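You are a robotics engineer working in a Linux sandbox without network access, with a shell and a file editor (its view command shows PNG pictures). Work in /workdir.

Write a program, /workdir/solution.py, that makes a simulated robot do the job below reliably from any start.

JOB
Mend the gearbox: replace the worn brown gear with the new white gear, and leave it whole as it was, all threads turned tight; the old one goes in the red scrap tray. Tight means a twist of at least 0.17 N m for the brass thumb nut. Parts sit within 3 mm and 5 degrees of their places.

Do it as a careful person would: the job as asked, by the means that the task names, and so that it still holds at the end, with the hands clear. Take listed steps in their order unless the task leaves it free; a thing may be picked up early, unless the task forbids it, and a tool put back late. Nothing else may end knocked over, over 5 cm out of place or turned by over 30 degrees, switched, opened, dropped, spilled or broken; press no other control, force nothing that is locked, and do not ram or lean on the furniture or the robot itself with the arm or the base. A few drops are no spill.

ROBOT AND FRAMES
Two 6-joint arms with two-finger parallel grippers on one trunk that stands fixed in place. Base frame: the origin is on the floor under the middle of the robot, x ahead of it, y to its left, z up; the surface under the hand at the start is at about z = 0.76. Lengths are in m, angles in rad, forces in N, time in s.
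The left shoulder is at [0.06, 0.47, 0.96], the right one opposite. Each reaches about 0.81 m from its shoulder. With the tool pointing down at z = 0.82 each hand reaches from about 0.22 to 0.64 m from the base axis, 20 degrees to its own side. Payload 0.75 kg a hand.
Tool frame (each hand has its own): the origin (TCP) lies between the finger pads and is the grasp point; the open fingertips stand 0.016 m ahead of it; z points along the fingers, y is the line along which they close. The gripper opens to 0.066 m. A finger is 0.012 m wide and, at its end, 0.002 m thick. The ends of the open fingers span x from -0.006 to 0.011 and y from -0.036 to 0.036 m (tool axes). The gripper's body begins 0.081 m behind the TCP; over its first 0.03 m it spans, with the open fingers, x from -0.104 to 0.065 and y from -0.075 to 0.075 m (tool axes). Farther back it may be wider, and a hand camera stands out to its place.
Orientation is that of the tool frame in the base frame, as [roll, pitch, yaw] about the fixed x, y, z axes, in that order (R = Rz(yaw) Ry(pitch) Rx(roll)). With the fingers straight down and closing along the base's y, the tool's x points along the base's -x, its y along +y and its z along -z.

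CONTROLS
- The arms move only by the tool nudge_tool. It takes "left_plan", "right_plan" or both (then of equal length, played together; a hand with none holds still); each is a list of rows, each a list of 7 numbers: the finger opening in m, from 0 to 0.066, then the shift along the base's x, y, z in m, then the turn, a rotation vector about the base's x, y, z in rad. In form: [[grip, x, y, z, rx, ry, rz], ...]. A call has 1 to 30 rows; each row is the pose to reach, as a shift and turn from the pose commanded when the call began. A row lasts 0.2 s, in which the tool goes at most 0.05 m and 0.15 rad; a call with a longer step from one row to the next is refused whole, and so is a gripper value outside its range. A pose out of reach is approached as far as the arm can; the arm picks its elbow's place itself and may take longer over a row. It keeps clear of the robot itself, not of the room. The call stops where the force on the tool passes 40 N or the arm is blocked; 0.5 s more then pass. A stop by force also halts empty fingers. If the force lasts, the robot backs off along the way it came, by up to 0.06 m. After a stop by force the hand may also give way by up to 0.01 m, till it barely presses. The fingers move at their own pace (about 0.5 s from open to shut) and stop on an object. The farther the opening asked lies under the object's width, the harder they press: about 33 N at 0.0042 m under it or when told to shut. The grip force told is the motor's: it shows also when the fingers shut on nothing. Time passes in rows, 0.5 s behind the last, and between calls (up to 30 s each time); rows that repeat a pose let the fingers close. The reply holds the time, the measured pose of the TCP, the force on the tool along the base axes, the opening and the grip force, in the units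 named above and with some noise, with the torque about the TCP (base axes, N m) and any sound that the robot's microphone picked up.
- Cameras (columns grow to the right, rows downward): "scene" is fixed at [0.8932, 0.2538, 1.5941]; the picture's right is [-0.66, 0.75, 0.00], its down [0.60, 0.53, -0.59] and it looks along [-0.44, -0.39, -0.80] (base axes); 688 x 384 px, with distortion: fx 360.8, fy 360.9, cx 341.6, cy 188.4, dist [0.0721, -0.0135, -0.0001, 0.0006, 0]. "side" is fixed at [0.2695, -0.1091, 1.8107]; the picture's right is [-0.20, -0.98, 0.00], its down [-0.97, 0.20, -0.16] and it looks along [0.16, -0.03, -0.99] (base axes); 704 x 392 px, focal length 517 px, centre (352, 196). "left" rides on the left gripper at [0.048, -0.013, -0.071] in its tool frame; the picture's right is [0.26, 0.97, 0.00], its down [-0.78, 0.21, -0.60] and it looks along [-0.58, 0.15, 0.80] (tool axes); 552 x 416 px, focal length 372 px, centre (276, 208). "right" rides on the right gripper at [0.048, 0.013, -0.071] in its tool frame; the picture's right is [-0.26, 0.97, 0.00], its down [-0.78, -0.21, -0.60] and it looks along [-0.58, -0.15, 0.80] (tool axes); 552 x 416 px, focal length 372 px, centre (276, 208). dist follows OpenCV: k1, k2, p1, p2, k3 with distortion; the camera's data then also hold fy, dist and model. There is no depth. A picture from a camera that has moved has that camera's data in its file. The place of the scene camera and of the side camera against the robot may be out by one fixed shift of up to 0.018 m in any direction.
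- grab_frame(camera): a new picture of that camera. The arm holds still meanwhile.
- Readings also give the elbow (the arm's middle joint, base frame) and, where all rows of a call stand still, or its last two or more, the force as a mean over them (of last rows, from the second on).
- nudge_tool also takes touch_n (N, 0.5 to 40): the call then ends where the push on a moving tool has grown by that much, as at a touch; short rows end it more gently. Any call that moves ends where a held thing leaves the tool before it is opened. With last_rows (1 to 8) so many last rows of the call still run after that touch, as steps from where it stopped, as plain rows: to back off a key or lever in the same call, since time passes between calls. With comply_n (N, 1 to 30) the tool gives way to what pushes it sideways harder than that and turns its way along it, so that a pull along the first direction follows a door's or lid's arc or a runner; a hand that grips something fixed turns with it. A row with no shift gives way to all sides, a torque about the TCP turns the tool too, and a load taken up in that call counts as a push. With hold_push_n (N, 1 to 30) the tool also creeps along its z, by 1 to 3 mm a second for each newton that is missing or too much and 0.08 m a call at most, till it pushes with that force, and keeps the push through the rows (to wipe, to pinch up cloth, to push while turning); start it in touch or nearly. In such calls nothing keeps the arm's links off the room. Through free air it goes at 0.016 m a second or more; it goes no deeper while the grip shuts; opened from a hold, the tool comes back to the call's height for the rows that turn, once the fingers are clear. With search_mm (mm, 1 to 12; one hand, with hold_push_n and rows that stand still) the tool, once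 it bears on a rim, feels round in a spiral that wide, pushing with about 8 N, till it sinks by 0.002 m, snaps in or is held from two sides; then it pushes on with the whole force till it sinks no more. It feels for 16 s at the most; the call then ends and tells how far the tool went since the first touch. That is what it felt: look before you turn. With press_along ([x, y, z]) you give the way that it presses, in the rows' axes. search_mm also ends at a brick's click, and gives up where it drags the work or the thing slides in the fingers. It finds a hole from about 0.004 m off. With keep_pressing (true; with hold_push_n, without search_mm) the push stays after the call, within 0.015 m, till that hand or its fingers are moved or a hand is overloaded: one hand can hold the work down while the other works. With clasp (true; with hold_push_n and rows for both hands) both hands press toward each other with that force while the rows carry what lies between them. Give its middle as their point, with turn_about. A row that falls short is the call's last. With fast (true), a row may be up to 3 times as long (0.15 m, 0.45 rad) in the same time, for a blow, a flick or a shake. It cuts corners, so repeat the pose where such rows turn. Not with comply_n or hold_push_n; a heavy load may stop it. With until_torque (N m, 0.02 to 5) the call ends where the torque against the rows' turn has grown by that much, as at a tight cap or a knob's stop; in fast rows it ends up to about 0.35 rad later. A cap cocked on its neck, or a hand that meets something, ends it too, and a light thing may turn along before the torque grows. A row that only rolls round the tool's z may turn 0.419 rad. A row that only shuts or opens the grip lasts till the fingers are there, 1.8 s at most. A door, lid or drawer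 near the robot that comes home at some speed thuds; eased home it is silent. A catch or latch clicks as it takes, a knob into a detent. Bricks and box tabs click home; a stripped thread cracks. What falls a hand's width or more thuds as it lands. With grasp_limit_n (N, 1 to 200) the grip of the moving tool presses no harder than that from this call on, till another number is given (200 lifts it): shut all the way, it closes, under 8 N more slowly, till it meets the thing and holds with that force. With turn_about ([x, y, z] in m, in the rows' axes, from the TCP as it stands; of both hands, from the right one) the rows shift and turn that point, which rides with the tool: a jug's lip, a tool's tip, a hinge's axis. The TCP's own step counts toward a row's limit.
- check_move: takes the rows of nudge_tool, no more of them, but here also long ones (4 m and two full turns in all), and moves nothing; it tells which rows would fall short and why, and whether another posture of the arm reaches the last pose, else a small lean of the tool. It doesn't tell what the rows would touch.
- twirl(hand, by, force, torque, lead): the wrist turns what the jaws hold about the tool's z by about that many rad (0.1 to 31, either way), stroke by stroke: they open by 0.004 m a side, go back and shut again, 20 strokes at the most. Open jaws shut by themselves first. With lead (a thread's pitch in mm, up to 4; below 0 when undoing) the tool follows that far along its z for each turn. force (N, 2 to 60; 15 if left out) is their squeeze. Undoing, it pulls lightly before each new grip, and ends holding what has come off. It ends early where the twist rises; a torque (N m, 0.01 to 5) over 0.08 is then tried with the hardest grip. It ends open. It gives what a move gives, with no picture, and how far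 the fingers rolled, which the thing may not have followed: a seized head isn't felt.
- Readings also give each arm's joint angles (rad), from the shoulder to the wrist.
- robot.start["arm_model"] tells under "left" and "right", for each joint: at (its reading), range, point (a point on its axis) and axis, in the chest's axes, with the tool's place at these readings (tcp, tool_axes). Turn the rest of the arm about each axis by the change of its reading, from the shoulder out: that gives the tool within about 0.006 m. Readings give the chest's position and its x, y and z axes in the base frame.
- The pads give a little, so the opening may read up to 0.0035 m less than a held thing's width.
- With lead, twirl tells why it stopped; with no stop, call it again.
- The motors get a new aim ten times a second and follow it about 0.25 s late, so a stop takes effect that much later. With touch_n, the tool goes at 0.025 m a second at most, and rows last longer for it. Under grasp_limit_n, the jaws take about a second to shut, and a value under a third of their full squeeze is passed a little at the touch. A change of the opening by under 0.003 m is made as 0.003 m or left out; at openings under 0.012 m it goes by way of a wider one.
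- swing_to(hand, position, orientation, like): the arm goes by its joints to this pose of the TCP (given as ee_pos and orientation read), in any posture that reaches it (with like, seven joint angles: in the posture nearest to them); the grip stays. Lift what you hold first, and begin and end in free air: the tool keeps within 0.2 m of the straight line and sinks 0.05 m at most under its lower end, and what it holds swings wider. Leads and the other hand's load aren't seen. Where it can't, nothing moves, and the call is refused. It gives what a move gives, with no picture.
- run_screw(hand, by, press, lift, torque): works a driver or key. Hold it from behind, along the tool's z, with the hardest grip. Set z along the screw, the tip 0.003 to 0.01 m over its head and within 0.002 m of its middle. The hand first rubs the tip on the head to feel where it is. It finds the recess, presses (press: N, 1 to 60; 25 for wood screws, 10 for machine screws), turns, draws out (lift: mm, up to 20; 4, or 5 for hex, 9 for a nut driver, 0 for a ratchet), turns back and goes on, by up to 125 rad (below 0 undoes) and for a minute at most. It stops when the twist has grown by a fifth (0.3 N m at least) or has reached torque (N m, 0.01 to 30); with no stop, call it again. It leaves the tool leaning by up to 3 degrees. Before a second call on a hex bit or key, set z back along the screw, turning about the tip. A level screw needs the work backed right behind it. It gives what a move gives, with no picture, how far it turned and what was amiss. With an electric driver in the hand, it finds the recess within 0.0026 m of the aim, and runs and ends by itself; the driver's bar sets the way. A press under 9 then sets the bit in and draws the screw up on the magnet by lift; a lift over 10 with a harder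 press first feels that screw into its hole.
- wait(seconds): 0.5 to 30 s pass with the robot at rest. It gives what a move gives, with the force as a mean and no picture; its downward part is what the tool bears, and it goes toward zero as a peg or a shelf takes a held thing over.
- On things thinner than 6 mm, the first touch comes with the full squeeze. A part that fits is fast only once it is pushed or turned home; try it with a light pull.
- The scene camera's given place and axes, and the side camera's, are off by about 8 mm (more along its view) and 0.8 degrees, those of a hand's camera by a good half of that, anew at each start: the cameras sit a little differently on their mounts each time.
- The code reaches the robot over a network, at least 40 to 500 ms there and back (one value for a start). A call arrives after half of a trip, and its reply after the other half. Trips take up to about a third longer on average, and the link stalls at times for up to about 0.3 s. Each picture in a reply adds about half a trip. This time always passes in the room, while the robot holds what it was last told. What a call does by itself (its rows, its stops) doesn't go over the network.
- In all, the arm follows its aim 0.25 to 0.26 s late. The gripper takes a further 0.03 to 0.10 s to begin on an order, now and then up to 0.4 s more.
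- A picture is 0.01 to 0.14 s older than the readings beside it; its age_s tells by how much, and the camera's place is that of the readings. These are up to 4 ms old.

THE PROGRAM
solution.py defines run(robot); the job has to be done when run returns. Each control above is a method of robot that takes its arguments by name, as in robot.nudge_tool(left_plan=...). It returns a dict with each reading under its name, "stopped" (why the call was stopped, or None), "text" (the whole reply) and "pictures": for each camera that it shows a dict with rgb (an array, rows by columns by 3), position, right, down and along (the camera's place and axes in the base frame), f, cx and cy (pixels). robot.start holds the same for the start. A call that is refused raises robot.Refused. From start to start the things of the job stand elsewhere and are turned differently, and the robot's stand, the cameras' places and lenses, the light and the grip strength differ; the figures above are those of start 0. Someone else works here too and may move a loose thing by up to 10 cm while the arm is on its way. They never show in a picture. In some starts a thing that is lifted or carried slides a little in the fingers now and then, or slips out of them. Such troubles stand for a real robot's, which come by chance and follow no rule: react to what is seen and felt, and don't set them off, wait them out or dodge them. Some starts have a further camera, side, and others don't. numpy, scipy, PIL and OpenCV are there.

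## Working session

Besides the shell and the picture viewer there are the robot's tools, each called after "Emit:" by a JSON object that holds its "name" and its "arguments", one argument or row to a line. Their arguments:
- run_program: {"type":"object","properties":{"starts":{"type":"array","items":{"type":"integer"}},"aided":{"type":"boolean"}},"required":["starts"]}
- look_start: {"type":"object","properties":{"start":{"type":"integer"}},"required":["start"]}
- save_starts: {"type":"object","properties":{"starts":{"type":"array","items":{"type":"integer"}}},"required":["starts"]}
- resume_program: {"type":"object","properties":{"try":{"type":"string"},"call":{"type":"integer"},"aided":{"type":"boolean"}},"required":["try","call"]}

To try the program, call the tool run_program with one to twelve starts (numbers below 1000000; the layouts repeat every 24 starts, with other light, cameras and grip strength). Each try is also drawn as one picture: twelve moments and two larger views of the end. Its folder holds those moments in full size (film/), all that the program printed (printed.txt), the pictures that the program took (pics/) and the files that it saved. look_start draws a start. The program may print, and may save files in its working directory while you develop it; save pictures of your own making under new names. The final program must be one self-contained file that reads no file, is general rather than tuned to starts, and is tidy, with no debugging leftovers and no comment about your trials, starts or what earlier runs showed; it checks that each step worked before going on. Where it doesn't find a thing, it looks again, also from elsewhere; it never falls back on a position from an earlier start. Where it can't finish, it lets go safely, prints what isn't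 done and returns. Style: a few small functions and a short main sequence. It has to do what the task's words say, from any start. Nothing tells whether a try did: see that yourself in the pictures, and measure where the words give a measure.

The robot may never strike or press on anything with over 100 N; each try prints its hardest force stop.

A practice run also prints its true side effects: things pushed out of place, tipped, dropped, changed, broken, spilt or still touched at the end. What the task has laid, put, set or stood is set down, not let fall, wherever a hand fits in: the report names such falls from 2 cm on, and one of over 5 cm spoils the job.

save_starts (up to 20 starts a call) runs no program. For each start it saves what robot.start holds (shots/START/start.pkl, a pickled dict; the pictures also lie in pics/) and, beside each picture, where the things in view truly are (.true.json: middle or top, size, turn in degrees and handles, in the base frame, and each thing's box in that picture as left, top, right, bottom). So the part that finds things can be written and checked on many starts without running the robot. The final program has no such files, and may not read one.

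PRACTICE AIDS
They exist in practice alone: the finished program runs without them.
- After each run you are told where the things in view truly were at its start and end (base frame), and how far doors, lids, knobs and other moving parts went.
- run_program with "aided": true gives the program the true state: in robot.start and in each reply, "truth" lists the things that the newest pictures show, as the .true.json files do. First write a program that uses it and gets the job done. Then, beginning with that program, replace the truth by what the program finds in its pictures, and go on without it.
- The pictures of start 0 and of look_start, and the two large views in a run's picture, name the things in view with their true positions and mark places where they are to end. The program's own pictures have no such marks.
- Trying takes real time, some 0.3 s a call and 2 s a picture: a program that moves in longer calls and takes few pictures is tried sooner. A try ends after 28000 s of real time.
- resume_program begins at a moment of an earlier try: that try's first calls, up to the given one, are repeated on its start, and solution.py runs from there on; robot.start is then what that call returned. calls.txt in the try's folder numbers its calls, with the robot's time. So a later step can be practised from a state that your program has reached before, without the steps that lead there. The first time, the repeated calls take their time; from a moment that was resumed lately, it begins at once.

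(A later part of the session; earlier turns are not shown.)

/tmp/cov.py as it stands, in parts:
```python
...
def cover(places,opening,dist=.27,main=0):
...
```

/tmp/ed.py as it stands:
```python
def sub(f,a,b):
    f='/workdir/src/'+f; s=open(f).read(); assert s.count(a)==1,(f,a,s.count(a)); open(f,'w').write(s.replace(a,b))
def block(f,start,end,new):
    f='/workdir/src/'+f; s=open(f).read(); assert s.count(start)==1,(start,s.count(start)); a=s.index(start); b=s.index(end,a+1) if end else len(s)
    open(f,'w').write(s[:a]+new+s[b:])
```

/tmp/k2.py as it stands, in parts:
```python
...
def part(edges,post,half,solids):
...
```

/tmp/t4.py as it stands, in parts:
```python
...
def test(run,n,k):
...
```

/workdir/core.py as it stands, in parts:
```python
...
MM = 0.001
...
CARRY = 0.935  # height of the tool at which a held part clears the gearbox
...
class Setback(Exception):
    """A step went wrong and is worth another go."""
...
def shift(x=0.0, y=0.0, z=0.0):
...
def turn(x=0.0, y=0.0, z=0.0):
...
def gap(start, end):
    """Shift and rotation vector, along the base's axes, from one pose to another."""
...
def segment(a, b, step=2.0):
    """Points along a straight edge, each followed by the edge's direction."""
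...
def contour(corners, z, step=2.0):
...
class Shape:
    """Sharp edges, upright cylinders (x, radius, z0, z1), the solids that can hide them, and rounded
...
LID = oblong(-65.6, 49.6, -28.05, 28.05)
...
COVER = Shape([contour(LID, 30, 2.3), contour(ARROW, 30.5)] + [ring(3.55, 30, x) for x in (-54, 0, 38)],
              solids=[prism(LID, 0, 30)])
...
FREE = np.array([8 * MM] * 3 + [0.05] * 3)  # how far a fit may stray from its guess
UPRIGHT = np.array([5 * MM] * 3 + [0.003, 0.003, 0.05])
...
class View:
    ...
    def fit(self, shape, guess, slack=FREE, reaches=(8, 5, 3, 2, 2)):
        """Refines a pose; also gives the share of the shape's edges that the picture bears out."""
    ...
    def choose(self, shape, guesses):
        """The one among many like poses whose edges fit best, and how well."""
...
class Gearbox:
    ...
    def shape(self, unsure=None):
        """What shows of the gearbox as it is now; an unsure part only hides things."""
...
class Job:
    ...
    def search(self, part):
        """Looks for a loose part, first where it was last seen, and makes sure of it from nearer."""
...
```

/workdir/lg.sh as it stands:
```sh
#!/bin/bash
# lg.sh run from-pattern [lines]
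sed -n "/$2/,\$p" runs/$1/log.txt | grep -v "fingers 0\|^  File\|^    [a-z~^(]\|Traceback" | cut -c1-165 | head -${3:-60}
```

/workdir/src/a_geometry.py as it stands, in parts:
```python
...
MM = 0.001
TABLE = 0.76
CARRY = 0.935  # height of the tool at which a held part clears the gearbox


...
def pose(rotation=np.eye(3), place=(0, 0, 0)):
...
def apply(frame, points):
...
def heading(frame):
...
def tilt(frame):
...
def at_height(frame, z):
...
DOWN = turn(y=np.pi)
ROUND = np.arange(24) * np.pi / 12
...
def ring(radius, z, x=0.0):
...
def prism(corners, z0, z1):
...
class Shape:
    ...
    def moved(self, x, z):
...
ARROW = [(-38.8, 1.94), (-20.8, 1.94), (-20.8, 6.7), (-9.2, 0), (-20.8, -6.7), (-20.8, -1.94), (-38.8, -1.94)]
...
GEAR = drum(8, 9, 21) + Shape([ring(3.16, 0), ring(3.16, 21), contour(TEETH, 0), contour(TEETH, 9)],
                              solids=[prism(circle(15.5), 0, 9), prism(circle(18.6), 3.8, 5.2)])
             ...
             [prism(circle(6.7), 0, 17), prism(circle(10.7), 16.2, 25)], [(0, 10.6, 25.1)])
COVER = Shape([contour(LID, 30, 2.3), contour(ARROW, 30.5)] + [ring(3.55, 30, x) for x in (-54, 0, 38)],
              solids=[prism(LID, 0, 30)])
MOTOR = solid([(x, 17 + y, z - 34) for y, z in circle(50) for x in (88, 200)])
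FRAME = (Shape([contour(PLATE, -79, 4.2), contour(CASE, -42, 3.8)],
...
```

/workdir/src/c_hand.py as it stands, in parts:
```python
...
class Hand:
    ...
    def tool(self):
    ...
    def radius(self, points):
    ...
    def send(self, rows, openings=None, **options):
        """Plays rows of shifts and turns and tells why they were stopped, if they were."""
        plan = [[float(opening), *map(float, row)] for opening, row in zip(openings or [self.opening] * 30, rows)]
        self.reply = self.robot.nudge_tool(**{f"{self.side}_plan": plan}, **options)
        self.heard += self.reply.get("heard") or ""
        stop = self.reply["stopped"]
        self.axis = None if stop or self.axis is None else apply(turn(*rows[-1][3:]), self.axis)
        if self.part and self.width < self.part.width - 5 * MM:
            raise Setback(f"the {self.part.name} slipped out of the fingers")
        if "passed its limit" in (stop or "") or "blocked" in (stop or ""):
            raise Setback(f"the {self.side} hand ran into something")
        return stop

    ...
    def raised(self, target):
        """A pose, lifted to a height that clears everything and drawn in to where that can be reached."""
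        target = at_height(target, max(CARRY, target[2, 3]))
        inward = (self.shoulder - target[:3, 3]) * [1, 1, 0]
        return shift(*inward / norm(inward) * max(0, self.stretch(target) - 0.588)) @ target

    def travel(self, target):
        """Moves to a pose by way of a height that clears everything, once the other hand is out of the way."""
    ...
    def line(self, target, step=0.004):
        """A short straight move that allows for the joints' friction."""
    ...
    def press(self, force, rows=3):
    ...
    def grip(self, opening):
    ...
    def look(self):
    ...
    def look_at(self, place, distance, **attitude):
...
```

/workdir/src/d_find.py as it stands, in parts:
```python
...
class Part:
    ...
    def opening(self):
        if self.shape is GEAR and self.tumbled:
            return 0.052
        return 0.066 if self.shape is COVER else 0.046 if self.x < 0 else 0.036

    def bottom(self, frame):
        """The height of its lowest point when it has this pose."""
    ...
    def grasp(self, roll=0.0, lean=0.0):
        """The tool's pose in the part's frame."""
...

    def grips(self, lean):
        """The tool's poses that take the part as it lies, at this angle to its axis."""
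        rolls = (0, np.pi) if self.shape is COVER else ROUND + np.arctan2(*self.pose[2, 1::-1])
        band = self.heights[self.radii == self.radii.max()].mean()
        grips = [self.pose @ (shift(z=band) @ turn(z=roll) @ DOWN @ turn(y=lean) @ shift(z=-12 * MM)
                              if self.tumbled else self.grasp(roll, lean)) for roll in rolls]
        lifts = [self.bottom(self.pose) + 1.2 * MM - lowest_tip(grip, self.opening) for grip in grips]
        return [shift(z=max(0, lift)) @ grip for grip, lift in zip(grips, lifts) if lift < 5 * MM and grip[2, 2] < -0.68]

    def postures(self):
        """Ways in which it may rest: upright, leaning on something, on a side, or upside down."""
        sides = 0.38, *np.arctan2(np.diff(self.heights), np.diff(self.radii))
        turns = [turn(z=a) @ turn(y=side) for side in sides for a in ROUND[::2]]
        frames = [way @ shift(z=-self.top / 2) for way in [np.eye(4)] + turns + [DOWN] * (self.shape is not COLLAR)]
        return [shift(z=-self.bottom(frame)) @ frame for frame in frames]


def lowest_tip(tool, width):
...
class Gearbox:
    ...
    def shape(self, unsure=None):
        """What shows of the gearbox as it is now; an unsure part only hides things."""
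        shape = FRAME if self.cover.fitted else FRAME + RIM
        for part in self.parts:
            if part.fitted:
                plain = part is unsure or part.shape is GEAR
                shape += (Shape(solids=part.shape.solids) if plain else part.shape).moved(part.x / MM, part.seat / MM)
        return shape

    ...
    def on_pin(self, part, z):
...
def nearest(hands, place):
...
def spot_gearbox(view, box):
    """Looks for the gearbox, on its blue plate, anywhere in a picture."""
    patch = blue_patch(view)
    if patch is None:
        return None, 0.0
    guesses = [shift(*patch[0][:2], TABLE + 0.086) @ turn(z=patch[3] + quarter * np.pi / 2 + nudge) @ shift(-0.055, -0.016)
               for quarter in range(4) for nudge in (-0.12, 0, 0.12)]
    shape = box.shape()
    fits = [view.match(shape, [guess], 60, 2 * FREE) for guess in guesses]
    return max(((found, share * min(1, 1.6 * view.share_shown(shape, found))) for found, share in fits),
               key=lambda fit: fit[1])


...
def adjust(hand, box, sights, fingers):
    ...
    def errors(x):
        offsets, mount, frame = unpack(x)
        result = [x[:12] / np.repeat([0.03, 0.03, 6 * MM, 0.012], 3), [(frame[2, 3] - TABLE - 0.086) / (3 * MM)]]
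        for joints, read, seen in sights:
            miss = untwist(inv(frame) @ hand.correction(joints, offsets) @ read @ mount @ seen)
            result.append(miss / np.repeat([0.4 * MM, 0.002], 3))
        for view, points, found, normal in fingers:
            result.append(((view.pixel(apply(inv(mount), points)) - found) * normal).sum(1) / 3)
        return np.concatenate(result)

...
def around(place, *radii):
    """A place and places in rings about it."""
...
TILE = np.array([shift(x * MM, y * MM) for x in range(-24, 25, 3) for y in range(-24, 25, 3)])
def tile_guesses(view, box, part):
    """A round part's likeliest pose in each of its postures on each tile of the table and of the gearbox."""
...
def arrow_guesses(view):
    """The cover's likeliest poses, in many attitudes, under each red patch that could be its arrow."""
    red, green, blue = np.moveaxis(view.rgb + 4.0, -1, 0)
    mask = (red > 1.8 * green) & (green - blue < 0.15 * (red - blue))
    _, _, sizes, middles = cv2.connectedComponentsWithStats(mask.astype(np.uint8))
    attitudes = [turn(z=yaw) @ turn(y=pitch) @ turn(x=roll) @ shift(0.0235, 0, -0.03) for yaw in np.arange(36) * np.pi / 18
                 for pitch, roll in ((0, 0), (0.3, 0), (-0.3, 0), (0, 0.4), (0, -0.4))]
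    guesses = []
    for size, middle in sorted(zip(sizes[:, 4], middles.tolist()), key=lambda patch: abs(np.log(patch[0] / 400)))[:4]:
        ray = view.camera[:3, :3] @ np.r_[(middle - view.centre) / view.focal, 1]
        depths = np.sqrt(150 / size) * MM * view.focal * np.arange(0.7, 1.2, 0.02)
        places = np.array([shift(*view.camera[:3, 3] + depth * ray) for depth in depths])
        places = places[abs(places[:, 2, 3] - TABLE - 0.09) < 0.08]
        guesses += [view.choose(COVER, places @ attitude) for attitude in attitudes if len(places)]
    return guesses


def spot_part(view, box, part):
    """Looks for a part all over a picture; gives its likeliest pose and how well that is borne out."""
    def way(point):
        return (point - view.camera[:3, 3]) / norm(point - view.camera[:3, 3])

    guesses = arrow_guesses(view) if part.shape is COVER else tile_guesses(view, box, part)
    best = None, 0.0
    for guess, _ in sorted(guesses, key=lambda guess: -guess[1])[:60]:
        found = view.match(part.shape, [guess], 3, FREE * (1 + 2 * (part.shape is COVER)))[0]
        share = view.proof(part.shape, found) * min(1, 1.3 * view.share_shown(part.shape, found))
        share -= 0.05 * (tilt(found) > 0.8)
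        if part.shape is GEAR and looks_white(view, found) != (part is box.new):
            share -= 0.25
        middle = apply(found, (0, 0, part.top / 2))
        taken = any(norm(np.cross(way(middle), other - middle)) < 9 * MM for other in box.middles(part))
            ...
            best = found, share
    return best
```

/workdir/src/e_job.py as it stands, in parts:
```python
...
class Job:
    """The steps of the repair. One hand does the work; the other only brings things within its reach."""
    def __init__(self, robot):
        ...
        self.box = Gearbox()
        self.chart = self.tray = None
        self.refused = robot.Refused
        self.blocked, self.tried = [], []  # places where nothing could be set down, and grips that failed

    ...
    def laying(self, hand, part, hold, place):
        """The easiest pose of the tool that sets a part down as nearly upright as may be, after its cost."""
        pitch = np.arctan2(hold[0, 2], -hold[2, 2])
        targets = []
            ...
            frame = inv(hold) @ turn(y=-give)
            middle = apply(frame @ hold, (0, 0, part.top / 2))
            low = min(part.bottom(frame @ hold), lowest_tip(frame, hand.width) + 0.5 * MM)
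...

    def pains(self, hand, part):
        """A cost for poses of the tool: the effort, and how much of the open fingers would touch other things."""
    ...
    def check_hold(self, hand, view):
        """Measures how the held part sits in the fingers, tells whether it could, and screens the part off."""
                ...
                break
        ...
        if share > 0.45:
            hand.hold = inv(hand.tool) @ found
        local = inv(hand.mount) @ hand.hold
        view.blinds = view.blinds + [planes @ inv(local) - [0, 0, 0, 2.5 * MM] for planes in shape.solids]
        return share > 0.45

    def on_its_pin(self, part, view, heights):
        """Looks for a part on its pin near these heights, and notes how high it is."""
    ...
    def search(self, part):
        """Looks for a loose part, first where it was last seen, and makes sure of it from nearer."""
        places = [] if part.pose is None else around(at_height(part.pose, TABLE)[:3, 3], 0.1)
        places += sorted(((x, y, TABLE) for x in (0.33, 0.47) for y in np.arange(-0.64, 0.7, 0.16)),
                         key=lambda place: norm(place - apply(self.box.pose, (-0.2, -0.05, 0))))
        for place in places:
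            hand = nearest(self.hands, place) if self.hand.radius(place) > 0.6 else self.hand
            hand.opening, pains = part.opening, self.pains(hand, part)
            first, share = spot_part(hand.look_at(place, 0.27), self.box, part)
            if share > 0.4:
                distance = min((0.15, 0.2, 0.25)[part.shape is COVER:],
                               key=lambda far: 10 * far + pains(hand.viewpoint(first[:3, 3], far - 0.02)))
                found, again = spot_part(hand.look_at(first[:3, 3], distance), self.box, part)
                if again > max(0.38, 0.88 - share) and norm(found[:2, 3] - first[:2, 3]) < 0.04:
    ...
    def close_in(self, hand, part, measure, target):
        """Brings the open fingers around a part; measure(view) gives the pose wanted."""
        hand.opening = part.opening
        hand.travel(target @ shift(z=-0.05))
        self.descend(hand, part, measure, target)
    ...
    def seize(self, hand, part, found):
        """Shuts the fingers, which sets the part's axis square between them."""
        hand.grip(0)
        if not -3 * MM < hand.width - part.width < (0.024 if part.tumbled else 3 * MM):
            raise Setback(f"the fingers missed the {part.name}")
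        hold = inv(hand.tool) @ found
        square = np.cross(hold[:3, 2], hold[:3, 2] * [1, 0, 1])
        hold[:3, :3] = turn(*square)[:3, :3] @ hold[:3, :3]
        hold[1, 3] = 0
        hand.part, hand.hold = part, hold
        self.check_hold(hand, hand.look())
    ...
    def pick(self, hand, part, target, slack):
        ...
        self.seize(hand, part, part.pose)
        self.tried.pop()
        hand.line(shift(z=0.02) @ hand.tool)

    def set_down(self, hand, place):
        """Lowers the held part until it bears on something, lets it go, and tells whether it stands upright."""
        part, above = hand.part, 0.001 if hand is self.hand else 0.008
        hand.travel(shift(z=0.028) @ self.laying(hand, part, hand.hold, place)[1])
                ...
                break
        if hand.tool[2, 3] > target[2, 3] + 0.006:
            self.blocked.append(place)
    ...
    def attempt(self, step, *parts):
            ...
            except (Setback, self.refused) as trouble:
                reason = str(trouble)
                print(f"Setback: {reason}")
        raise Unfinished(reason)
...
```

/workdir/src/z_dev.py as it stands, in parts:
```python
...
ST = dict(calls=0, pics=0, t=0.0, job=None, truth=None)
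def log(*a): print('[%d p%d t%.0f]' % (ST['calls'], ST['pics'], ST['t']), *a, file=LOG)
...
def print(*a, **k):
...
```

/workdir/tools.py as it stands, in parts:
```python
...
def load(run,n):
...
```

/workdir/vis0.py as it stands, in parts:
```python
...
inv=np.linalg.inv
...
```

View /workdir/v/a.png

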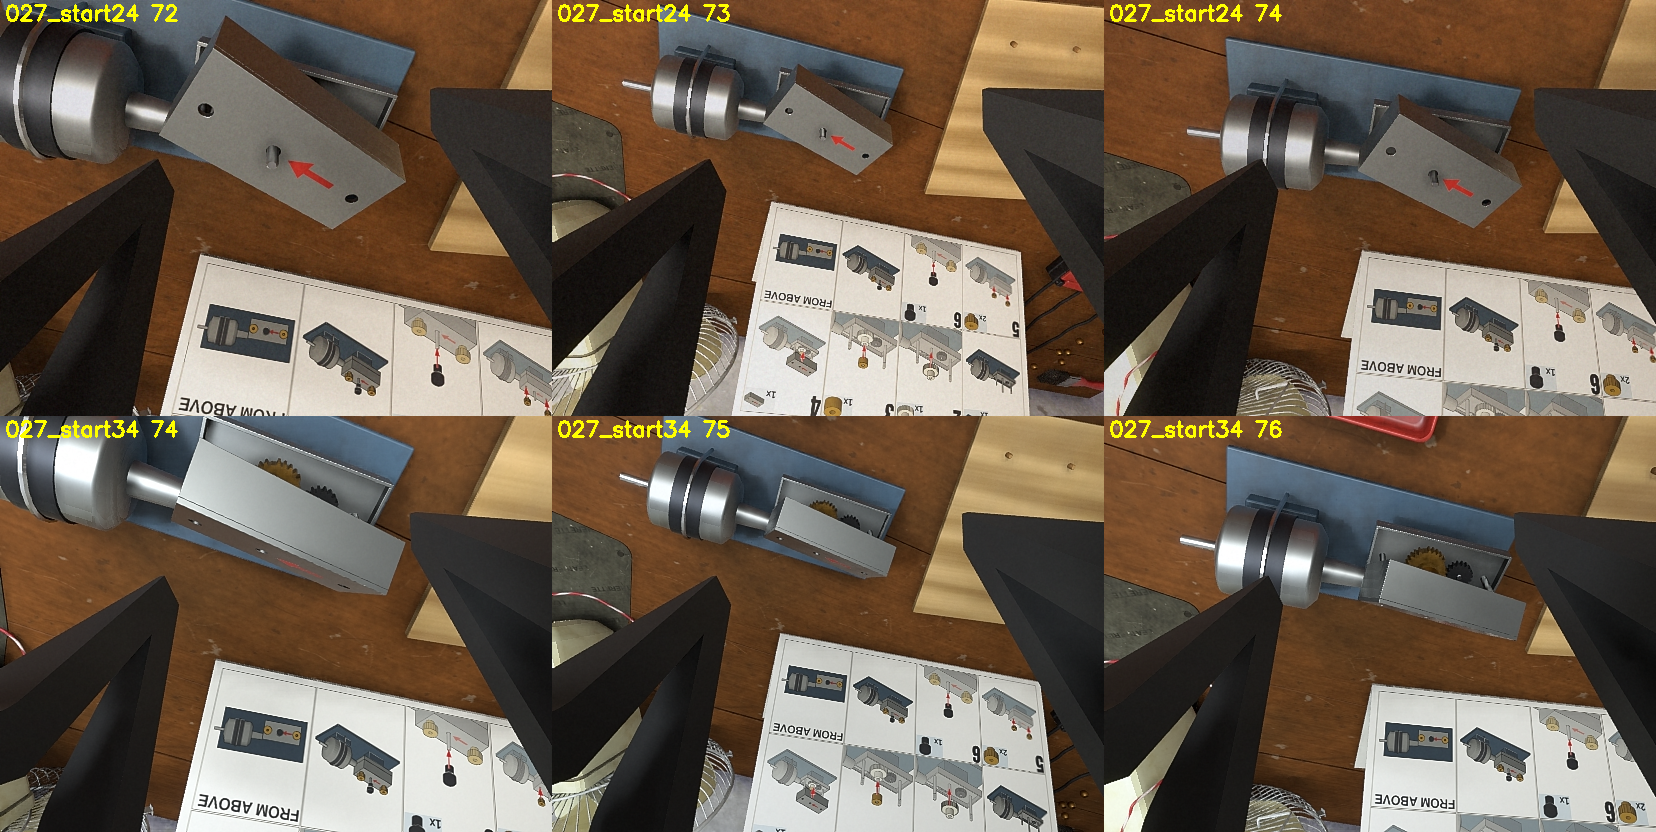

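```bash
cd /workdir; cat > /tmp/t5.py <<'E'
import sys,re,glob,collections; sys.path.insert(0,'/workdir')
from tools import *
import core
SHELL=COVER+Shape([contour(LID,0,2.3)]+[segment((*c,0),(*c,30)) for c in LID])
res=collections.defaultdict(list)
for run in sorted(glob.glob('runs/028_*'))+sorted(glob.glob('runs/026_*')):
    run=run[5:]; step=None
    for l in open(f'runs/{run}/log.txt'):
        if 'STEP' in l: step=l.split()[4]
        m=re.search(r' p(\d+) .* (fit|track|match) COVER ([\d.]+) at \[(.*?)\] tilt (\S+) yaw (\S+)',l)
        if not m or float(m[3])<.6: continue
        v,d=load(run,int(m[1])); P=shift(*np.array(m[4].split(),float)*MM)@turn(z=np.radians(float(m[6])))
        if m[2]=='fit' : P=d['tool']@d['hold']
        a,sa=v.fit(COVER,P,FREE/3); b,sb=v.fit(SHELL,a,FREE/3)
        res[step,m[2]].append((sa,sb,norm(gap(a,b)[:3])/MM,np.degrees(norm(gap(a,b)[3:]))))
for k,r in res.items():
    r=np.array(r); print(k,len(r),'old',np.percentile(r[:,0],[0,5,50]),'new',np.percentile(r[:,1],[0,5,50]),'d',np.percentile(r[:,2],[50,95]),np.percentile(r[:,3],[50,95]))
E
python /tmp/t5.py
```

```text
('5', 'fit') 41 old [0.65 0.68 0.76] new [0.61 0.67 0.75] d [0.03 0.22] [0.06 0.33]
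('5', 'track') 20 old [0.89 0.9  0.97] new [0.88 0.89 0.96] d [0.01 0.02] [0.01 0.04]
('10', 'track') 57 old [0.87 0.89 0.95] new [0.86 0.88 0.95] d [0.01 0.05] [0.02 0.06]
('10', 'fit') 137 old [0.68 0.72 0.85] new [0.66 0.72 0.84] d [0.02 0.11] [0.04 0.16]
('10', 'match') 19 old [0.74 0.76 0.82] new [0.73 0.76 0.8 ] d [0.02 0.08] [0.03 0.18]
```

```bash
cd /workdir; cat > /tmp/t6.py <<'E'
import sys,re,glob,collections; sys.path.insert(0,'/workdir')
from tools import *
import core
SHELL=COVER+Shape([contour(LID,0,2.3)]+[segment((*c,0),(*c,30)) for c in LID])
res=collections.defaultdict(list)
for run in sorted(glob.glob('runs/028_*'))[:6]+sorted(glob.glob('runs/026_*'))[:6]:
    run=run[5:]; step=None; n=0
    for l in open(f'runs/{run}/log.txt'):
        if 'STEP' in l: step=l.split()[4]
        m=re.search(r' p(\d+) .* (track) box ([\d.]+) at \[(.*?)\] .*yaw (\S+)',l)
        if not m or float(m[3])<.45 or step not in('0','2','3','5','13'): continue
        v,d=load(run,int(m[1])); P=shift(*np.array(m[4].split(),float)*MM)@turn(z=np.radians(float(m[5])))
        if d['part']: continue
        box=Gearbox()
        for p,f in zip(box.parts,d['fitted']): p.fitted=f
        if not box.cover.fitted: continue
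        a,sa=v.fit(box.shape(),P,UPRIGHT); box.cover.shape=SHELL; b,sb=v.fit(box.shape(),a,UPRIGHT)
        res[step].append((sa,sb,norm(gap(a,b)[:3])/MM,np.degrees(norm(gap(a,b)[3:]))))
for k,r in res.items():
    r=np.array(r); print(k,len(r),'old',np.percentile(r[:,0],[0,5,50]),'new',np.percentile(r[:,1],[0,5,50]),'d',np.percentile(r[:,2],[50,95]),np.percentile(r[:,3],[50,95]))
E
python /tmp/t6.py
```

```text
0 77 old [0.65 0.78 0.88] new [0.65 0.74 0.83] d [0.09 0.26] [0.05 0.57]
2 42 old [0.75 0.76 0.82] new [0.75 0.76 0.81] d [0.03 0.15] [0.02 0.06]
3 148 old [0.5  0.55 0.7 ] new [0.44 0.47 0.61] d [0.05 0.23] [0.06 0.25]
5 44 old [0.33 0.34 0.76] new [0.33 0.4  0.74] d [0.05 0.49] [0.06 0.14]
13 12 old [0.63 0.64 0.76] new [0.62 0.64 0.74] d [0.06 0.51] [0.05 0.11]
```

```bash
cd /workdir; cat > /tmp/e3.py <<'E'
import sys; sys.path.insert(0,'/tmp')
from ed import *
sub('a_geometry.py','''COVER = Shape([contour(LID, 30, 2.3), contour(ARROW, 30.5)] + [ring(3.55, 30, x) for x in (-54, 0, 38)],
              solids=[prism(LID, 0, 30)])
''','''COVER_TOP = Shape([contour(LID, 30, 2.3), contour(ARROW, 30.5)] + [ring(3.55, 30, x) for x in (-54, 0, 38)],
                  solids=[prism(LID, 0, 30)])
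COVER = COVER_TOP + Shape([contour(LID, 0, 2.3)] + [segment((*corner, 0), (*corner, 30)) for corner in LID])
''')
sub('d_find.py','''                plain = part is unsure or part.shape is GEAR
                shape += (Shape(solids=part.shape.solids) if plain else part.shape).moved(part.x / MM, part.seat / MM)
''','''                shown = COVER_TOP if part.shape is COVER else part.shape
                if part is unsure or part.shape is GEAR:
                    shown = Shape(solids=shown.solids)
                shape += shown.moved(part.x / MM, part.seat / MM)
''')
block('d_find.py','''    def grips(self, lean):''','''    def postures(self):''','''    def grips(self, lean):
        """The tool's poses that take the part as it lies, at this angle to its axis."""
        rolls = (0, np.pi) if self.shape is COVER else ROUND + np.arctan2(*self.pose[2, 1::-1])
        waist = shift(z=self.heights[self.radii == self.radii.max()].mean())
        grips = [self.grasp(roll, lean) for roll in rolls]
        if self.tumbled and self.shape is COVER:  # also by its upper side, between the top and the rim
            side = waist @ turn(x=-np.sign(self.pose[2, 1]) * np.pi / 2) @ shift(-8 * MM, 0, 0.03)
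            grips += [side @ turn(z=roll) @ DOWN @ turn(y=lean) for roll in rolls]
        elif self.tumbled:
            grips = [waist @ turn(z=roll) @ DOWN @ turn(y=lean) @ shift(z=-12 * MM) for roll in rolls]
        grips = self.pose @ grips
        lifts = [self.bottom(self.pose) + 1.2 * MM - lowest_tip(grip, self.opening) for grip in grips]
        return [shift(z=max(0, lift)) @ grip for grip, lift in zip(grips, lifts) if lift < 5 * MM and grip[2, 2] < -0.68]

''')
sub('d_find.py','''        if self.shape is GEAR and self.tumbled:
            return 0.052
''','''        if self.tumbled and self.shape in (GEAR, COVER):
            return 0.052
''')
sub('d_find.py','''            grips += [side @''','''            grips = [side @''')
sub('d_find.py','''# also by its upper side''','''# by its upper side''')
sub('d_find.py','''def spot_part(view, box, part):''','''def perch_guesses(view, box):
    """The cover's likeliest poses when it hangs askew over the shaft."""
    attitudes = [turn(z=yaw) @ turn(y=pitch) @ turn(x=roll) @ shift(0.008, 0, -0.015) for yaw in np.arange(-5, 6) * 0.1
                 for pitch in (-0.15, 0, 0.15) for roll in (-1.15, -0.95, -0.75, 0.75, 0.95, 1.15)]
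    return [view.choose(COVER, box.pose @ TILE @ shift(z=0.004) @ attitude) for attitude in attitudes]


def spot_part(view, box, part):''')
sub('d_find.py','''    guesses = arrow_guesses(view) if part.shape is COVER else tile_guesses(view, box, part)
''','''    guesses = arrow_guesses(view) + perch_guesses(view, box) if part.shape is COVER else tile_guesses(view, box, part)
''')
sub('d_find.py','''for pitch, roll in ((0, 0), (0.3, 0), (-0.3, 0), (0, 0.4), (0, -0.4))]''','''for pitch, roll in [(0.3, 0), (-0.3, 0)] + [(0, roll) for roll in (-1.57, -0.4, 0, 0.4, 1.57)]]''')
sub('c_hand.py','''        if self.part and self.width < self.part.width - 5 * MM:''','''        if self.part and (self.width < 8 * MM or "left the tool" in (stop or "")):''')
block('e_job.py','''        pitch = np.arctan2(hold[0, 2], -hold[2, 2])''','''            middle = apply(frame @ hold''','''        sideways = int(abs(hold[1, 2]) > 0.7)
        pitch = np.arctan2(hold[sideways, 2], -hold[2, 2])
        targets = []
        for give in {0.0} if abs(pitch) < 0.5 else {pitch - lean for lean in np.arange(-0.8, 0.81, 0.08)} | {0.0}:
            frame = inv(hold) @ (turn(x=give) if sideways else turn(y=-give))
''')
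sub('e_job.py','''        if not -3 * MM < hand.width - part.width < (0.024 if part.tumbled else 3 * MM):''','''        if hand.width < 0.01 or abs(hand.width - part.width) > 3 * MM and not part.tumbled:''')
sub('e_job.py','''        square = np.cross(hold[:3, 2], hold[:3, 2] * [1, 0, 1])
        hold[:3, :3] = turn(*square)[:3, :3] @ hold[:3, :3]
        hold[1, 3] = 0
''','''        square = np.cross(hold[:3, 2], hold[:3, 2] * ([0, 1, 0] if abs(hold[1, 2]) > 0.7 else [1, 0, 1]))
        hold[:3, :3] = turn(*square)[:3, :3] @ hold[:3, :3]
        hold[1, 3] = -hold[1, 2] * part.top / 2
''')
block('e_job.py','''        part, above = hand.part, 0.001''','''        if hand.tool[2, 3] > target[2, 3] + 0.006:''','''        part = hand.part
        place = place + [0, 0, self.box.height - BOX_TOP if hand is self.hand else 8 * MM]
        hand.travel(shift(z=0.028) @ self.laying(hand, part, hand.hold, place)[1])
        self.check_hold(hand, hand.look())
        target = self.laying(hand, part, hand.hold, place)[1]
        hand.line(target)
        hand.press(1, 5)
''')
sub('e_job.py','''target[2, 3] + 0.006:''','''target[2, 3] + 0.009:''')
sub('a_geometry.py','''TABLE = 0.76
''','''TABLE = 0.76
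BOX_TOP = TABLE + 0.086
''')
sub('d_find.py','''shift(*patch[0][:2], TABLE + 0.086)''','''shift(*patch[0][:2], BOX_TOP)''')
sub('d_find.py','''(frame[2, 3] - TABLE - 0.086)''','''(frame[2, 3] - BOX_TOP)''')
block('e_job.py','''        places = [] if part.pose is None else around(''','''            if share > 0.4:''','''        places = [] if part.pose is None else around(at_height(part.pose, TABLE)[:3, 3], 0.1)
        places += sorted(((x, y + (0.08 * row + 0.05 * self.setbacks) % 0.16, TABLE)
                          for row, x in enumerate((0.3, 0.42, 0.54)) for y in np.arange(-0.72, 0.6, 0.16)),
                         key=lambda place: norm(place - apply(self.box.pose, (-0.22, -0.08, 0))))
        for place in places:
            hand = nearest(self.hands, place) if self.hand.radius(place) > 0.6 else self.hand
            hand.opening, pains = 0.066, self.pains(hand, part)
            first, share = spot_part(hand.look_at(place, 0.27), self.box, part)
''')
sub('e_job.py','''                found, again = spot_part(hand.look_at(first''','''                hand.opening = part.opening
                found, again = spot_part(hand.look_at(first''')
sub('e_job.py','''        self.refused = robot.Refused
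''','''        self.refused, self.setbacks = robot.Refused, 0
''')
sub('e_job.py','''                reason = str(trouble)
''','''                reason, self.setbacks = str(trouble), self.setbacks + 1
''')
E
python /tmp/e3.py && python build.py && cat > /tmp/t7.py <<'E'
import sys; sys.path.insert(0,'/tmp'); sys.path.insert(0,'/workdir')
from t4 import *
for run,ns in (('028_start37',(68,69,70,71,72,73,74,75,76)),('027_start34',(74,75,76)),('027_start24',(72,73,74)),('028_start36',(70,72,73))):
    for n in ns:
        v,p,f,s,t=test(run,n,3); d=load(run,n)[1]; tr=[(x['centre'],x['yaw'],x.get('tilt')) for x in d['truth'] if 'cover' in x['name']]
        print(run,n,'%.2f'%s,None if f is None else ((apply(f,(-.008,0,.015))/MM).round(),round(np.degrees(heading(f))),round(np.degrees(tilt(f)))),'%.1fs'%t,tr)
E
python /tmp/t7.py
```

```text
028_start37 68 0.64 (array([481., -69., 843.]), -89, 70) 1.5s [([0.489, -0.068, 0.85], -89.0, 55)]
028_start37 69 0.59 (array([487., -69., 847.]), -89, 55) 1.2s [([0.489, -0.068, 0.85], -89.0, 55)]
028_start37 70 0.74 (array([487., -70., 848.]), -89, 56) 1.5s [([0.489, -0.068, 0.85], -89.0, 55)]
028_start37 71 0.60 (array([487., -69., 848.]), -89, 56) 1.1s [([0.489, -0.068, 0.85], -89.0, 55)]
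028_start37 72 0.29 (array([499., -68., 848.]), -85, 58) 0.9s [([0.489, -0.068, 0.85], -89.0, 55)]
028_start37 73 0.31 (array([475., -51., 851.]), -85, 38) 1.0s [([0.489, -0.068, 0.85], -89.0, 55)]
028_start37 74 0.25 (array([459., -99., 851.]), -91, 37) 0.9s [([0.489, -0.068, 0.85], -89.0, 55)]
028_start37 75 0.58 (array([487., -70., 847.]), -89, 55) 1.0s [([0.489, -0.068, 0.85], -89.0, 55)]
028_start37 76 0.30 (array([487., -69., 847.]), -89, 55) 1.0s [([0.489, -0.068, 0.85], -89.0, 55)]
027_start34 74 0.80 (array([ 472., -145.,  844.]), -94, 55) 1.6s [([0.47, -0.135, 0.849], -93.0, 55)]
027_start34 75 0.74 (array([ 473., -145.,  843.]), -94, 55) 1.5s [([0.47, -0.135, 0.849], -93.0, 55)]
027_start34 76 0.73 (array([ 472., -145.,  844.]), -94, 55) 1.6s [([0.47, -0.135, 0.849], -93.0, 55)]
027_start24 72 0.88 (array([ 526., -117.,  843.]), -104, 13) 1.8s [([0.523, -0.118, 0.846], -105.0, 12)]
027_start24 73 0.86 (array([ 526., -116.,  842.]), -104, 12) 1.7s [([0.522, -0.118, 0.846], -105.0, 13)]
027_start24 74 0.89 (array([ 527., -116.,  843.]), -105, 5) 1.8s [([0.524, -0.117, 0.846], -105.0, 6)]
028_start36 70 0.36 (array([ 451., -160.,  842.]), -93, 45) 1.8s [([0.391, -0.587, 0.775], 165.0, 0)]
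028_start36 72 0.12 (array([ 438., -143.,  849.]), -90, 44) 1.1s [([0.391, -0.587, 0.775], 165.0, 0)]
028_start36 73 0.14 (array([ 432., -146.,  848.]), -66, 44) 1.0s [([0.391, -0.587, 0.775], 165.0, 0)]
```

```bash
cd /workdir; cat > /tmp/e4.py <<'E'
import sys; sys.path.insert(0,'/tmp')
from ed import *
sub('d_find.py','''        if self.tumbled and self.shape in (GEAR, COVER):''','''        if self.shape is GEAR and self.tumbled:''')
sub('d_find.py','''        if self.tumbled and self.shape is COVER:  # by its upper side''','''        if self.shape is COVER:  # also by its upper side''')
sub('d_find.py','''            grips = [side @''','''            grips += [side @''')
sub('d_find.py','''turn(x=-np.sign(self.pose[2, 1]) * np.pi / 2)''','''turn(x=-np.copysign(np.pi / 2, self.pose[2, 1]))''')
block('e_job.py','''        if hand.width < 0.01 or abs(hand.width''','''        hold[:3, :3] = turn(*square)''','''        hold = inv(hand.tool) @ found
        endwise = abs(hold[1, 2]) > 0.7
        if not -3 * MM < hand.width - (part.top if endwise else part.width) < (0.024 if part.tumbled else 3 * MM):
            raise Setback(f"the fingers missed the {part.name}")
        square = np.cross(hold[:3, 2], hold[:3, 2] * ([0, 1, 0] if endwise else [1, 0, 1]))
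''')
sub('e_job.py','''        """Shuts the fingers, which sets the part's axis square between them."""''','''        """Shuts the fingers, which sets the part square between them."""''')
sub('e_job.py','''        sideways = int(abs(hold[1, 2]) > 0.7)
        pitch = np.arctan2(hold[sideways, 2], -hold[2, 2])''','''        endwise = abs(hold[1, 2]) > 0.7
        pitch = np.arctan2(hold[int(endwise), 2], -hold[2, 2])''')
sub('e_job.py','''if sideways else turn(y=-give)''','''if endwise else turn(y=-give)''')
sub('e_job.py','''        self.tried.pop()
        hand.line(shift(z=0.02) @ hand.tool)
''','''        self.tried.pop()
        unhook = part.pose[:2, 2] * 0.01 * (part.shape is COVER)
        hand.line(shift(*unhook, 0.02) @ hand.tool)
''')
sub('c_hand.py','''        target = at_height(target, max(CARRY, target[2, 3]))
''','''        target = at_height(target, max(CARRY, target[2, 3]))
        if self.part:
            target = shift(z=max(0, CARRY - 0.035 - self.part.bottom(target @ self.hold))) @ target
''')
E
python /tmp/e4.py; cat > /tmp/after.py <<'E'
_attempt = Job.attempt
def attempt(s, step, *parts):
    if not ST.get('begun'):
        ST['begun'] = True; p = parts[0]
        if p.fitted: p.fitted, p.pose = False, s.box.on_pin(p, p.z)
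        s.hand.opening = 0.066; s.hand.axis = None
        def first(*parts):
            if not ST.get('thrown'): ST['thrown'] = True; raise Setback('resumed')
            return step(*parts)
        return _attempt(s, first, *parts)
    return _attempt(s, step, *parts)
Job.attempt = attempt
E
python build.py --resume runs/028_start37/state05.pkl --last 6 --extra /tmp/after.py; sed -n 250,258p runs/028_start37/calls.txt | cut -c1-120
```

```text
resume at call 239
250 477.0 s nudge_tool
251 477.9 s nudge_tool
252 479.9 s nudge_tool
253 481.0 s nudge_tool
254 484.4 s nudge_tool
255 487.1 s nudge_tool
256 487.3 s grab_frame
257 490.4 s nudge_tool
258 490.6 s grab_frame
```

Emit:
{"name": "resume_program", "arguments": {
  "try": "028_start37",
  "call": 254,
  "aided": true
}}

```text
start 37: the program ran to its end; ended at 1255 s after 420 calls; force stops 0; side effects: none; picture: runs/029_start37/film.png
truly, at the start (base frame, m): motor on its service plate middle [0.499, -0.137, 0.818], turned -91.0 degrees; new white gear middle [0.36, 0.166, 0.779], turned -78.0 degrees; gearbox cover middle [0.485, -0.072, 0.831], turned -91.0 degrees; brass thumb nut middle [0.486, -0.026, 0.855], turned -91.0 degrees; brass thumb nut middle [0.485, -0.118, 0.855], turned -91.0 degrees; pull knob middle [0.485, -0.08, 0.877], turned -91.0 degrees; red scrap tray top [0.329, -0.214, 0.764], turned -103.0 degrees; red scrap tray middle [0.329, -0.214, 0.774], turned -103.0 degrees; service board middle [0.391, 0.225, 0.768], turned -92.0 degrees
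truly, at the end (base frame, m): motor on its service plate middle [0.499, -0.137, 0.818], turned -91.0 degrees; new white gear middle [0.331, -0.028, 0.77], turned -95.0 degrees; gearbox cover middle [0.352, -0.403, 0.775], turned 174.0 degrees; brass thumb nut middle [0.536, -0.394, 0.769], turned 83.0 degrees; brass thumb nut middle [0.457, -0.392, 0.769], turned 134.0 degrees; pull knob middle [0.384, -0.355, 0.773], turned -165.0 degrees; red scrap tray top [0.329, -0.214, 0.764], turned -103.0 degrees; test block lid middle [0.573, 0.45, 0.79], turned to -0.0 degrees (shut 0.0, open 100.0); new white capacitor middle [0.531, 0.687, 0.769], turned -70.0 degrees; quick-connect test block middle [0.58, 0.45, 0.781], turned -90.0 degrees; service board middle [0.391, 0.225, 0.768], turned -92.0 degrees; red scrap tray middle [0.329, -0.214, 0.774], turned -103.0 degrees; new black capacitor middle [0.603, 0.719, 0.769], turned -20.0 degrees
truly, parts that move: test block lid turns from 0 (shut) to 100 (open) degrees: -0 at the start, -0 to -0 on the way, -0 at the end; upper loop-side guard clip turns from 0 (shut) to 80 (open) degrees: 80 at the start, 80 to 80 on the way, 80 at the end; fan head turns from 0 (shut) to 35 (open) degrees: 0.1 at the start, 0.1 to 0.1 on the way, 0.1 at the end; lower loop-side guard clip turns from 0 (shut) to 80 (open) degrees: 80 at the start, 80 to 80 on the way, 80 at the end; meter test key slides from 0 (shut) to 2 (open) mm: -0 at the start, -0 to -0 on the way, -0 at the end; meter needle turns from 0 (shut) to 90 (open) degrees: 0 at the start, 0 to 0 on the way, 0 at the end
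Setback: resumed
Setback: the cover can't be found
Setback: the cover can't be found
Setback: the cover can't be found
Setback: the cover can't be found
Setback: the cover is not where it was
FAILED in step 5 Unfinished('the cover is not where it was')
```

```bash
cd /workdir; ./lg.sh 029_start37 "STEP 5" 62 | cut -c1-150; grep -n "FOUND" runs/029_start37/log.txt | cut -c1-150
```

```text
[239 p0 t0] STEP 5 take_off cover real 0 cpu 1
[239 p0 t0] Setback: resumed
[240 p0 t486]     grip r G [  4.4   4.7 121. ] z[-6.2  0.9] F[-14.4 -11.9  -4.5] w66.0 ff 0.0
[241 p0 t489]     line miss [-1.2 -1.6 -3.8] r G [ 10.3   3.  157. ] z[-6.2  1. ] F[-1.7 -0.6 -1.3] w66.0
[243 p1 t492]       track box 0.49 at [481.6 -74.2 844.8] tilt 0.1 yaw -91.0
[245 p2 t495]       track box 0.35 at [481.6 -74.2 844.8] yaw -91.0 UNSURE
[245 p2 t495]       match COVER 0.50 at [485.4 -80.  814.1] tilt 6.7 yaw -90.6
[245 p2 t495]    ON PIN cover [ -2.29   3.91 -30.71] 0.50 tilt 6.7
[247 p3 t498]       spot cover 0.76 at [475.6 -78.2 839.4] tilt 53.9
[249 p4 t502]       spot cover 0.66 at [474.6 -77.8 838.4] tilt 55.6
[249 p4 t502]    FOUND cover [474.64 -77.76 838.43] tilt 56 G [ 3.66 -6.86 -6.34]
[249 p4 t502]   spot cover [ 359. -479.  760.]
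[249 p4 t502]   spot cover [305.  55. 760.]
[249 p4 t502]    PLAN 3.14 right tilt 56 34.48210202900239 [ 53.72  37.59  77.25 -37.11  49.68 -17.35]
[251 p5 t509]       track COVER 0.96 at [475.1 -79.3 838.8] tilt 56.3 yaw -89.4
[252 p5 t512]     settle miss [0.2 0.1 1.2] r G [ -4.9 -22.9  46.3] z[ 1.1 32.2] F[1.7 2.  2.9] w66.0
[253 p6 t512]       track COVER 0.93 at [475.4 -79.8 838.6] tilt 56.0 yaw -89.0
[254 p6 t515]     line miss [-0.7  3.7  2.6] r G [ -7.1 -11.5  29.3] z[ 0.2 32.4] F[-3.2 -3.6  2.5] w66.0
[255 p6 t517]     line miss [ 2.3 -0.3  1.3] r G [-3.1 -8.5 28. ] z[ 0.4 32.2] F[3.3 6.5 0.2] w66.0
[256 p6 t518]     grip r G [-2.6 -8.7 27.8] z[ 0.6 32.2] F[3.4 6.9 0.7] w28.1 ff 32.8
[257 p7 t518]       fit COVER 0.81 at [477.2 -79.7 839.4] tilt 55.5 yaw -89.7
[257 p7 t518]     hold [ 7.28 15.41 30.  ] tilt [ -0.23 -57.29]
[258 p7 t521]     line miss [0.3 4.1 1.1] r G [-7.2 -0.1 48.9] z[ 0.3 32.1] F[-0.6 -0.2 -6.8] w28.1
[260 p8 t526]       fit COVER 0.91 at [ 364.  -466.4  832.6] tilt 41.5 yaw -179.0
[260 p8 t526]     hold [ 7.28 15.29 29.64] tilt [ -0.13 -57.29]
[261 p8 t530]     line miss [-0.8 -1.   1.1] r W [ 365.1 -458.9  810.9] z[  0.6 -41.5] F[0.2 1.8 6.6] w28.1
[262 p8 t532]     send {'hold_push_n': 1, 'press_along': [0, 0, -1]} r W [ 365.1 -459.   810.8] z[  0.6 -41.5] F[0.9 2.2 2.7] w28.1 M[-0.15 -0.12 -0.1
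[263 p8 t534]     grip r W [ 365.3 -458.7  810.4] z[  0.6 -41.4] F[ 1.3  0.6 -0.9] w66.0 ff 0.1
[264 p8 t538]     line miss [ 0.6 -3.2 -3.1] r W [ 365.5 -433.   834.9] z[  0.2 -41.4] F[-0.2 -1.2 -6.5] w66.0
[265 p9 t538]       track COVER 0.33 at [ 355.  -464.2  793.4] tilt 2.4 yaw -179.3
[273 p13 t548]       spot cover 0.18 at [ 343.4 -334.   853.1] tilt 91.3
[284 p18 t564]       spot cover 0.27 at [455.2 -72.8 841.8] tilt 62.9
[290 p21 t574]       spot cover 0.07 at [323.2 382.9 880.1] tilt 15.7
[295 p23 t585]       spot cover 0.11 at [ 296.  -118.4  867.8] tilt 3.6
[297 p24 t588]       spot cover 0.32 at [455.3 -60.9 847.6] tilt 65.1
[303 p26 t602]       spot cover 0.37 at [432.6 -80.7 846.4] tilt 58.2
[313 p30 t621]       spot cover 0.15 at [471.9 -87.6 840.4] tilt 45.4
[319 p32 t633]       spot cover 0.04 at [464.1 -98.  840. ] tilt 42.8
[327 p35 t647]       spot cover 0.12 at [ 241.2 -343.2  905.3] tilt 12.7
[345 p43 t675] Setback: the cover can't be found
[346 p43 t676]     grip r W [ 490.1 -643.4  948.5] z[-0.4 -0.1] F[-6.4  1.9  0. ] w66.0 ff 0.1
[347 p43 t680]     line miss [ 2.5 -1.2  2.6] r W [ 493.  -644.6  991.1] z[-0.  -0.3] F[ 1.4 -0.4 -5.4] w66.0
[349 p44 t684]       track box 0.82 at [481.5 -73.7 844. ] tilt 0.1 yaw -91.0
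[351 p45 t687]       track box 0.85 at [482.3 -73.9 845.4] yaw -91.1 
[351 p45 t687]       match COVER 0.28 at [484.3 -81.  813.7] tilt 0.3 yaw -91.1
[351 p45 t687]    ON PIN cover [ -1.01   2.16 -31.67] 0.28 tilt 0.3
[359 p49 t699]       spot cover 0.19 at [ 349.1 -331.8  848.4] tilt 92.7
[368 p53 t713]       spot cover 0.05 at [506.  -56.  828.6] tilt 31.0
[377 p57 t729]       spot cover 0.06 at [462.  -59.4 833.7] tilt 37.3
[380 p58 t738]       spot cover 0.11 at [446.3 -53.6 838.4] tilt 42.9
[383 p59 t747]       spot cover 0.29 at [ 445.4 -110.2  842.3] tilt 44.2
[386 p60 t754]       spot cover 0.16 at [381.2 407.7 863.8] tilt 10.3
[388 p61 t758]       spot cover 0.17 at [570.2 433.  794.4] tilt 8.6
[393 p63 t767]       spot cover 0.00 at [460.1 -53.8 836. ] tilt 44.0
[395 p64 t770]       spot cover 0.32 at [463.6 -85.3 839.6] tilt 64.8
[397 p65 t774]       spot cover 0.22 at [438.4 -93.3 855.8] tilt 60.1
[418 p73 t810]       spot cover 0.04 at [614.  710.  890.5] tilt 27.5
[421 p74 t815]       spot cover 0.08 at [ 294.7 -366.7  840.1] tilt 16.9
[431 p79 t830] Setback: the cover can't be found
[432 p79 t832]     grip r W [ 385.4 -659.4  950.2] z[-0.3  0.2] F[ 7.2 -3.5  0.4] w66.0 ff 0.0
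[433 p79 t835]     line miss [ 2.9 -2.1  2.4] r W [ 388.5 -661.6  992.6] z[ 0.2 -0.1] F[ 1.2 -0.8 -4.5] w66.0
[435 p80 t840]       track box 0.85 at [481.6 -73.7 844.3] tilt 0.1 yaw -90.9
11:[249 p4 t502]    FOUND cover [474.64 -77.76 838.43] tilt 56 G [ 3.66 -6.86 -6.34]
105:[653 p169 t1236]    FOUND cover [442.83 -77.83 852.62] tilt 67 G [  5.13 -39.42   8.53]
```

```bash
cd /workdir; python mont.py v/a.png 3 0.62 runs/029_start37/o00{5,7,8,9}.jpg; python - <<'E'
import cv2,numpy as np
from tools import *
a=cv2.imread('v/a.png'); h,w=a.shape[0]//2,a.shape[1]//3
for k,n in enumerate((10,13)):
    v,d=load('029_start37',n); a[h:,(k+1)*w:(k+2)*w]=cv2.resize(v.rgb[:,:,::-1],(w,h)); print([t for t in d['truth'] if 'cover' in t['name']])
cv2.imwrite('v/a.png',a)
for n in (8,9): print([t for t in load('029_start37',n)[1]['truth'] if 'cover' in t['name']])
E
```

```text
[{'name': 'gearbox cover', 'centre': [0.352, -0.403, 0.775], 'size': [0.115, 0.056, 0.03], 'yaw': 174.0, 'tilt': 180, 'foot_top_z': [0.76, 0.79]}]
[{'name': 'gearbox cover', 'centre': [0.352, -0.403, 0.775], 'size': [0.115, 0.056, 0.03], 'yaw': 174.0, 'tilt': 180, 'foot_top_z': [0.76, 0.79]}]
[{'name': 'gearbox cover', 'centre': [0.376, -0.472, 0.844], 'size': [0.115, 0.056, 0.03], 'yaw': -179.0, 'tilt': 42, 'foot_top_z': [0.813, 0.876]}]
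[{'name': 'gearbox cover', 'centre': [0.372, -0.438, 0.792], 'size': [0.115, 0.056, 0.03], 'yaw': -180.0, 'tilt': 59, 'foot_top_z': [0.76, 0.823]}]
```

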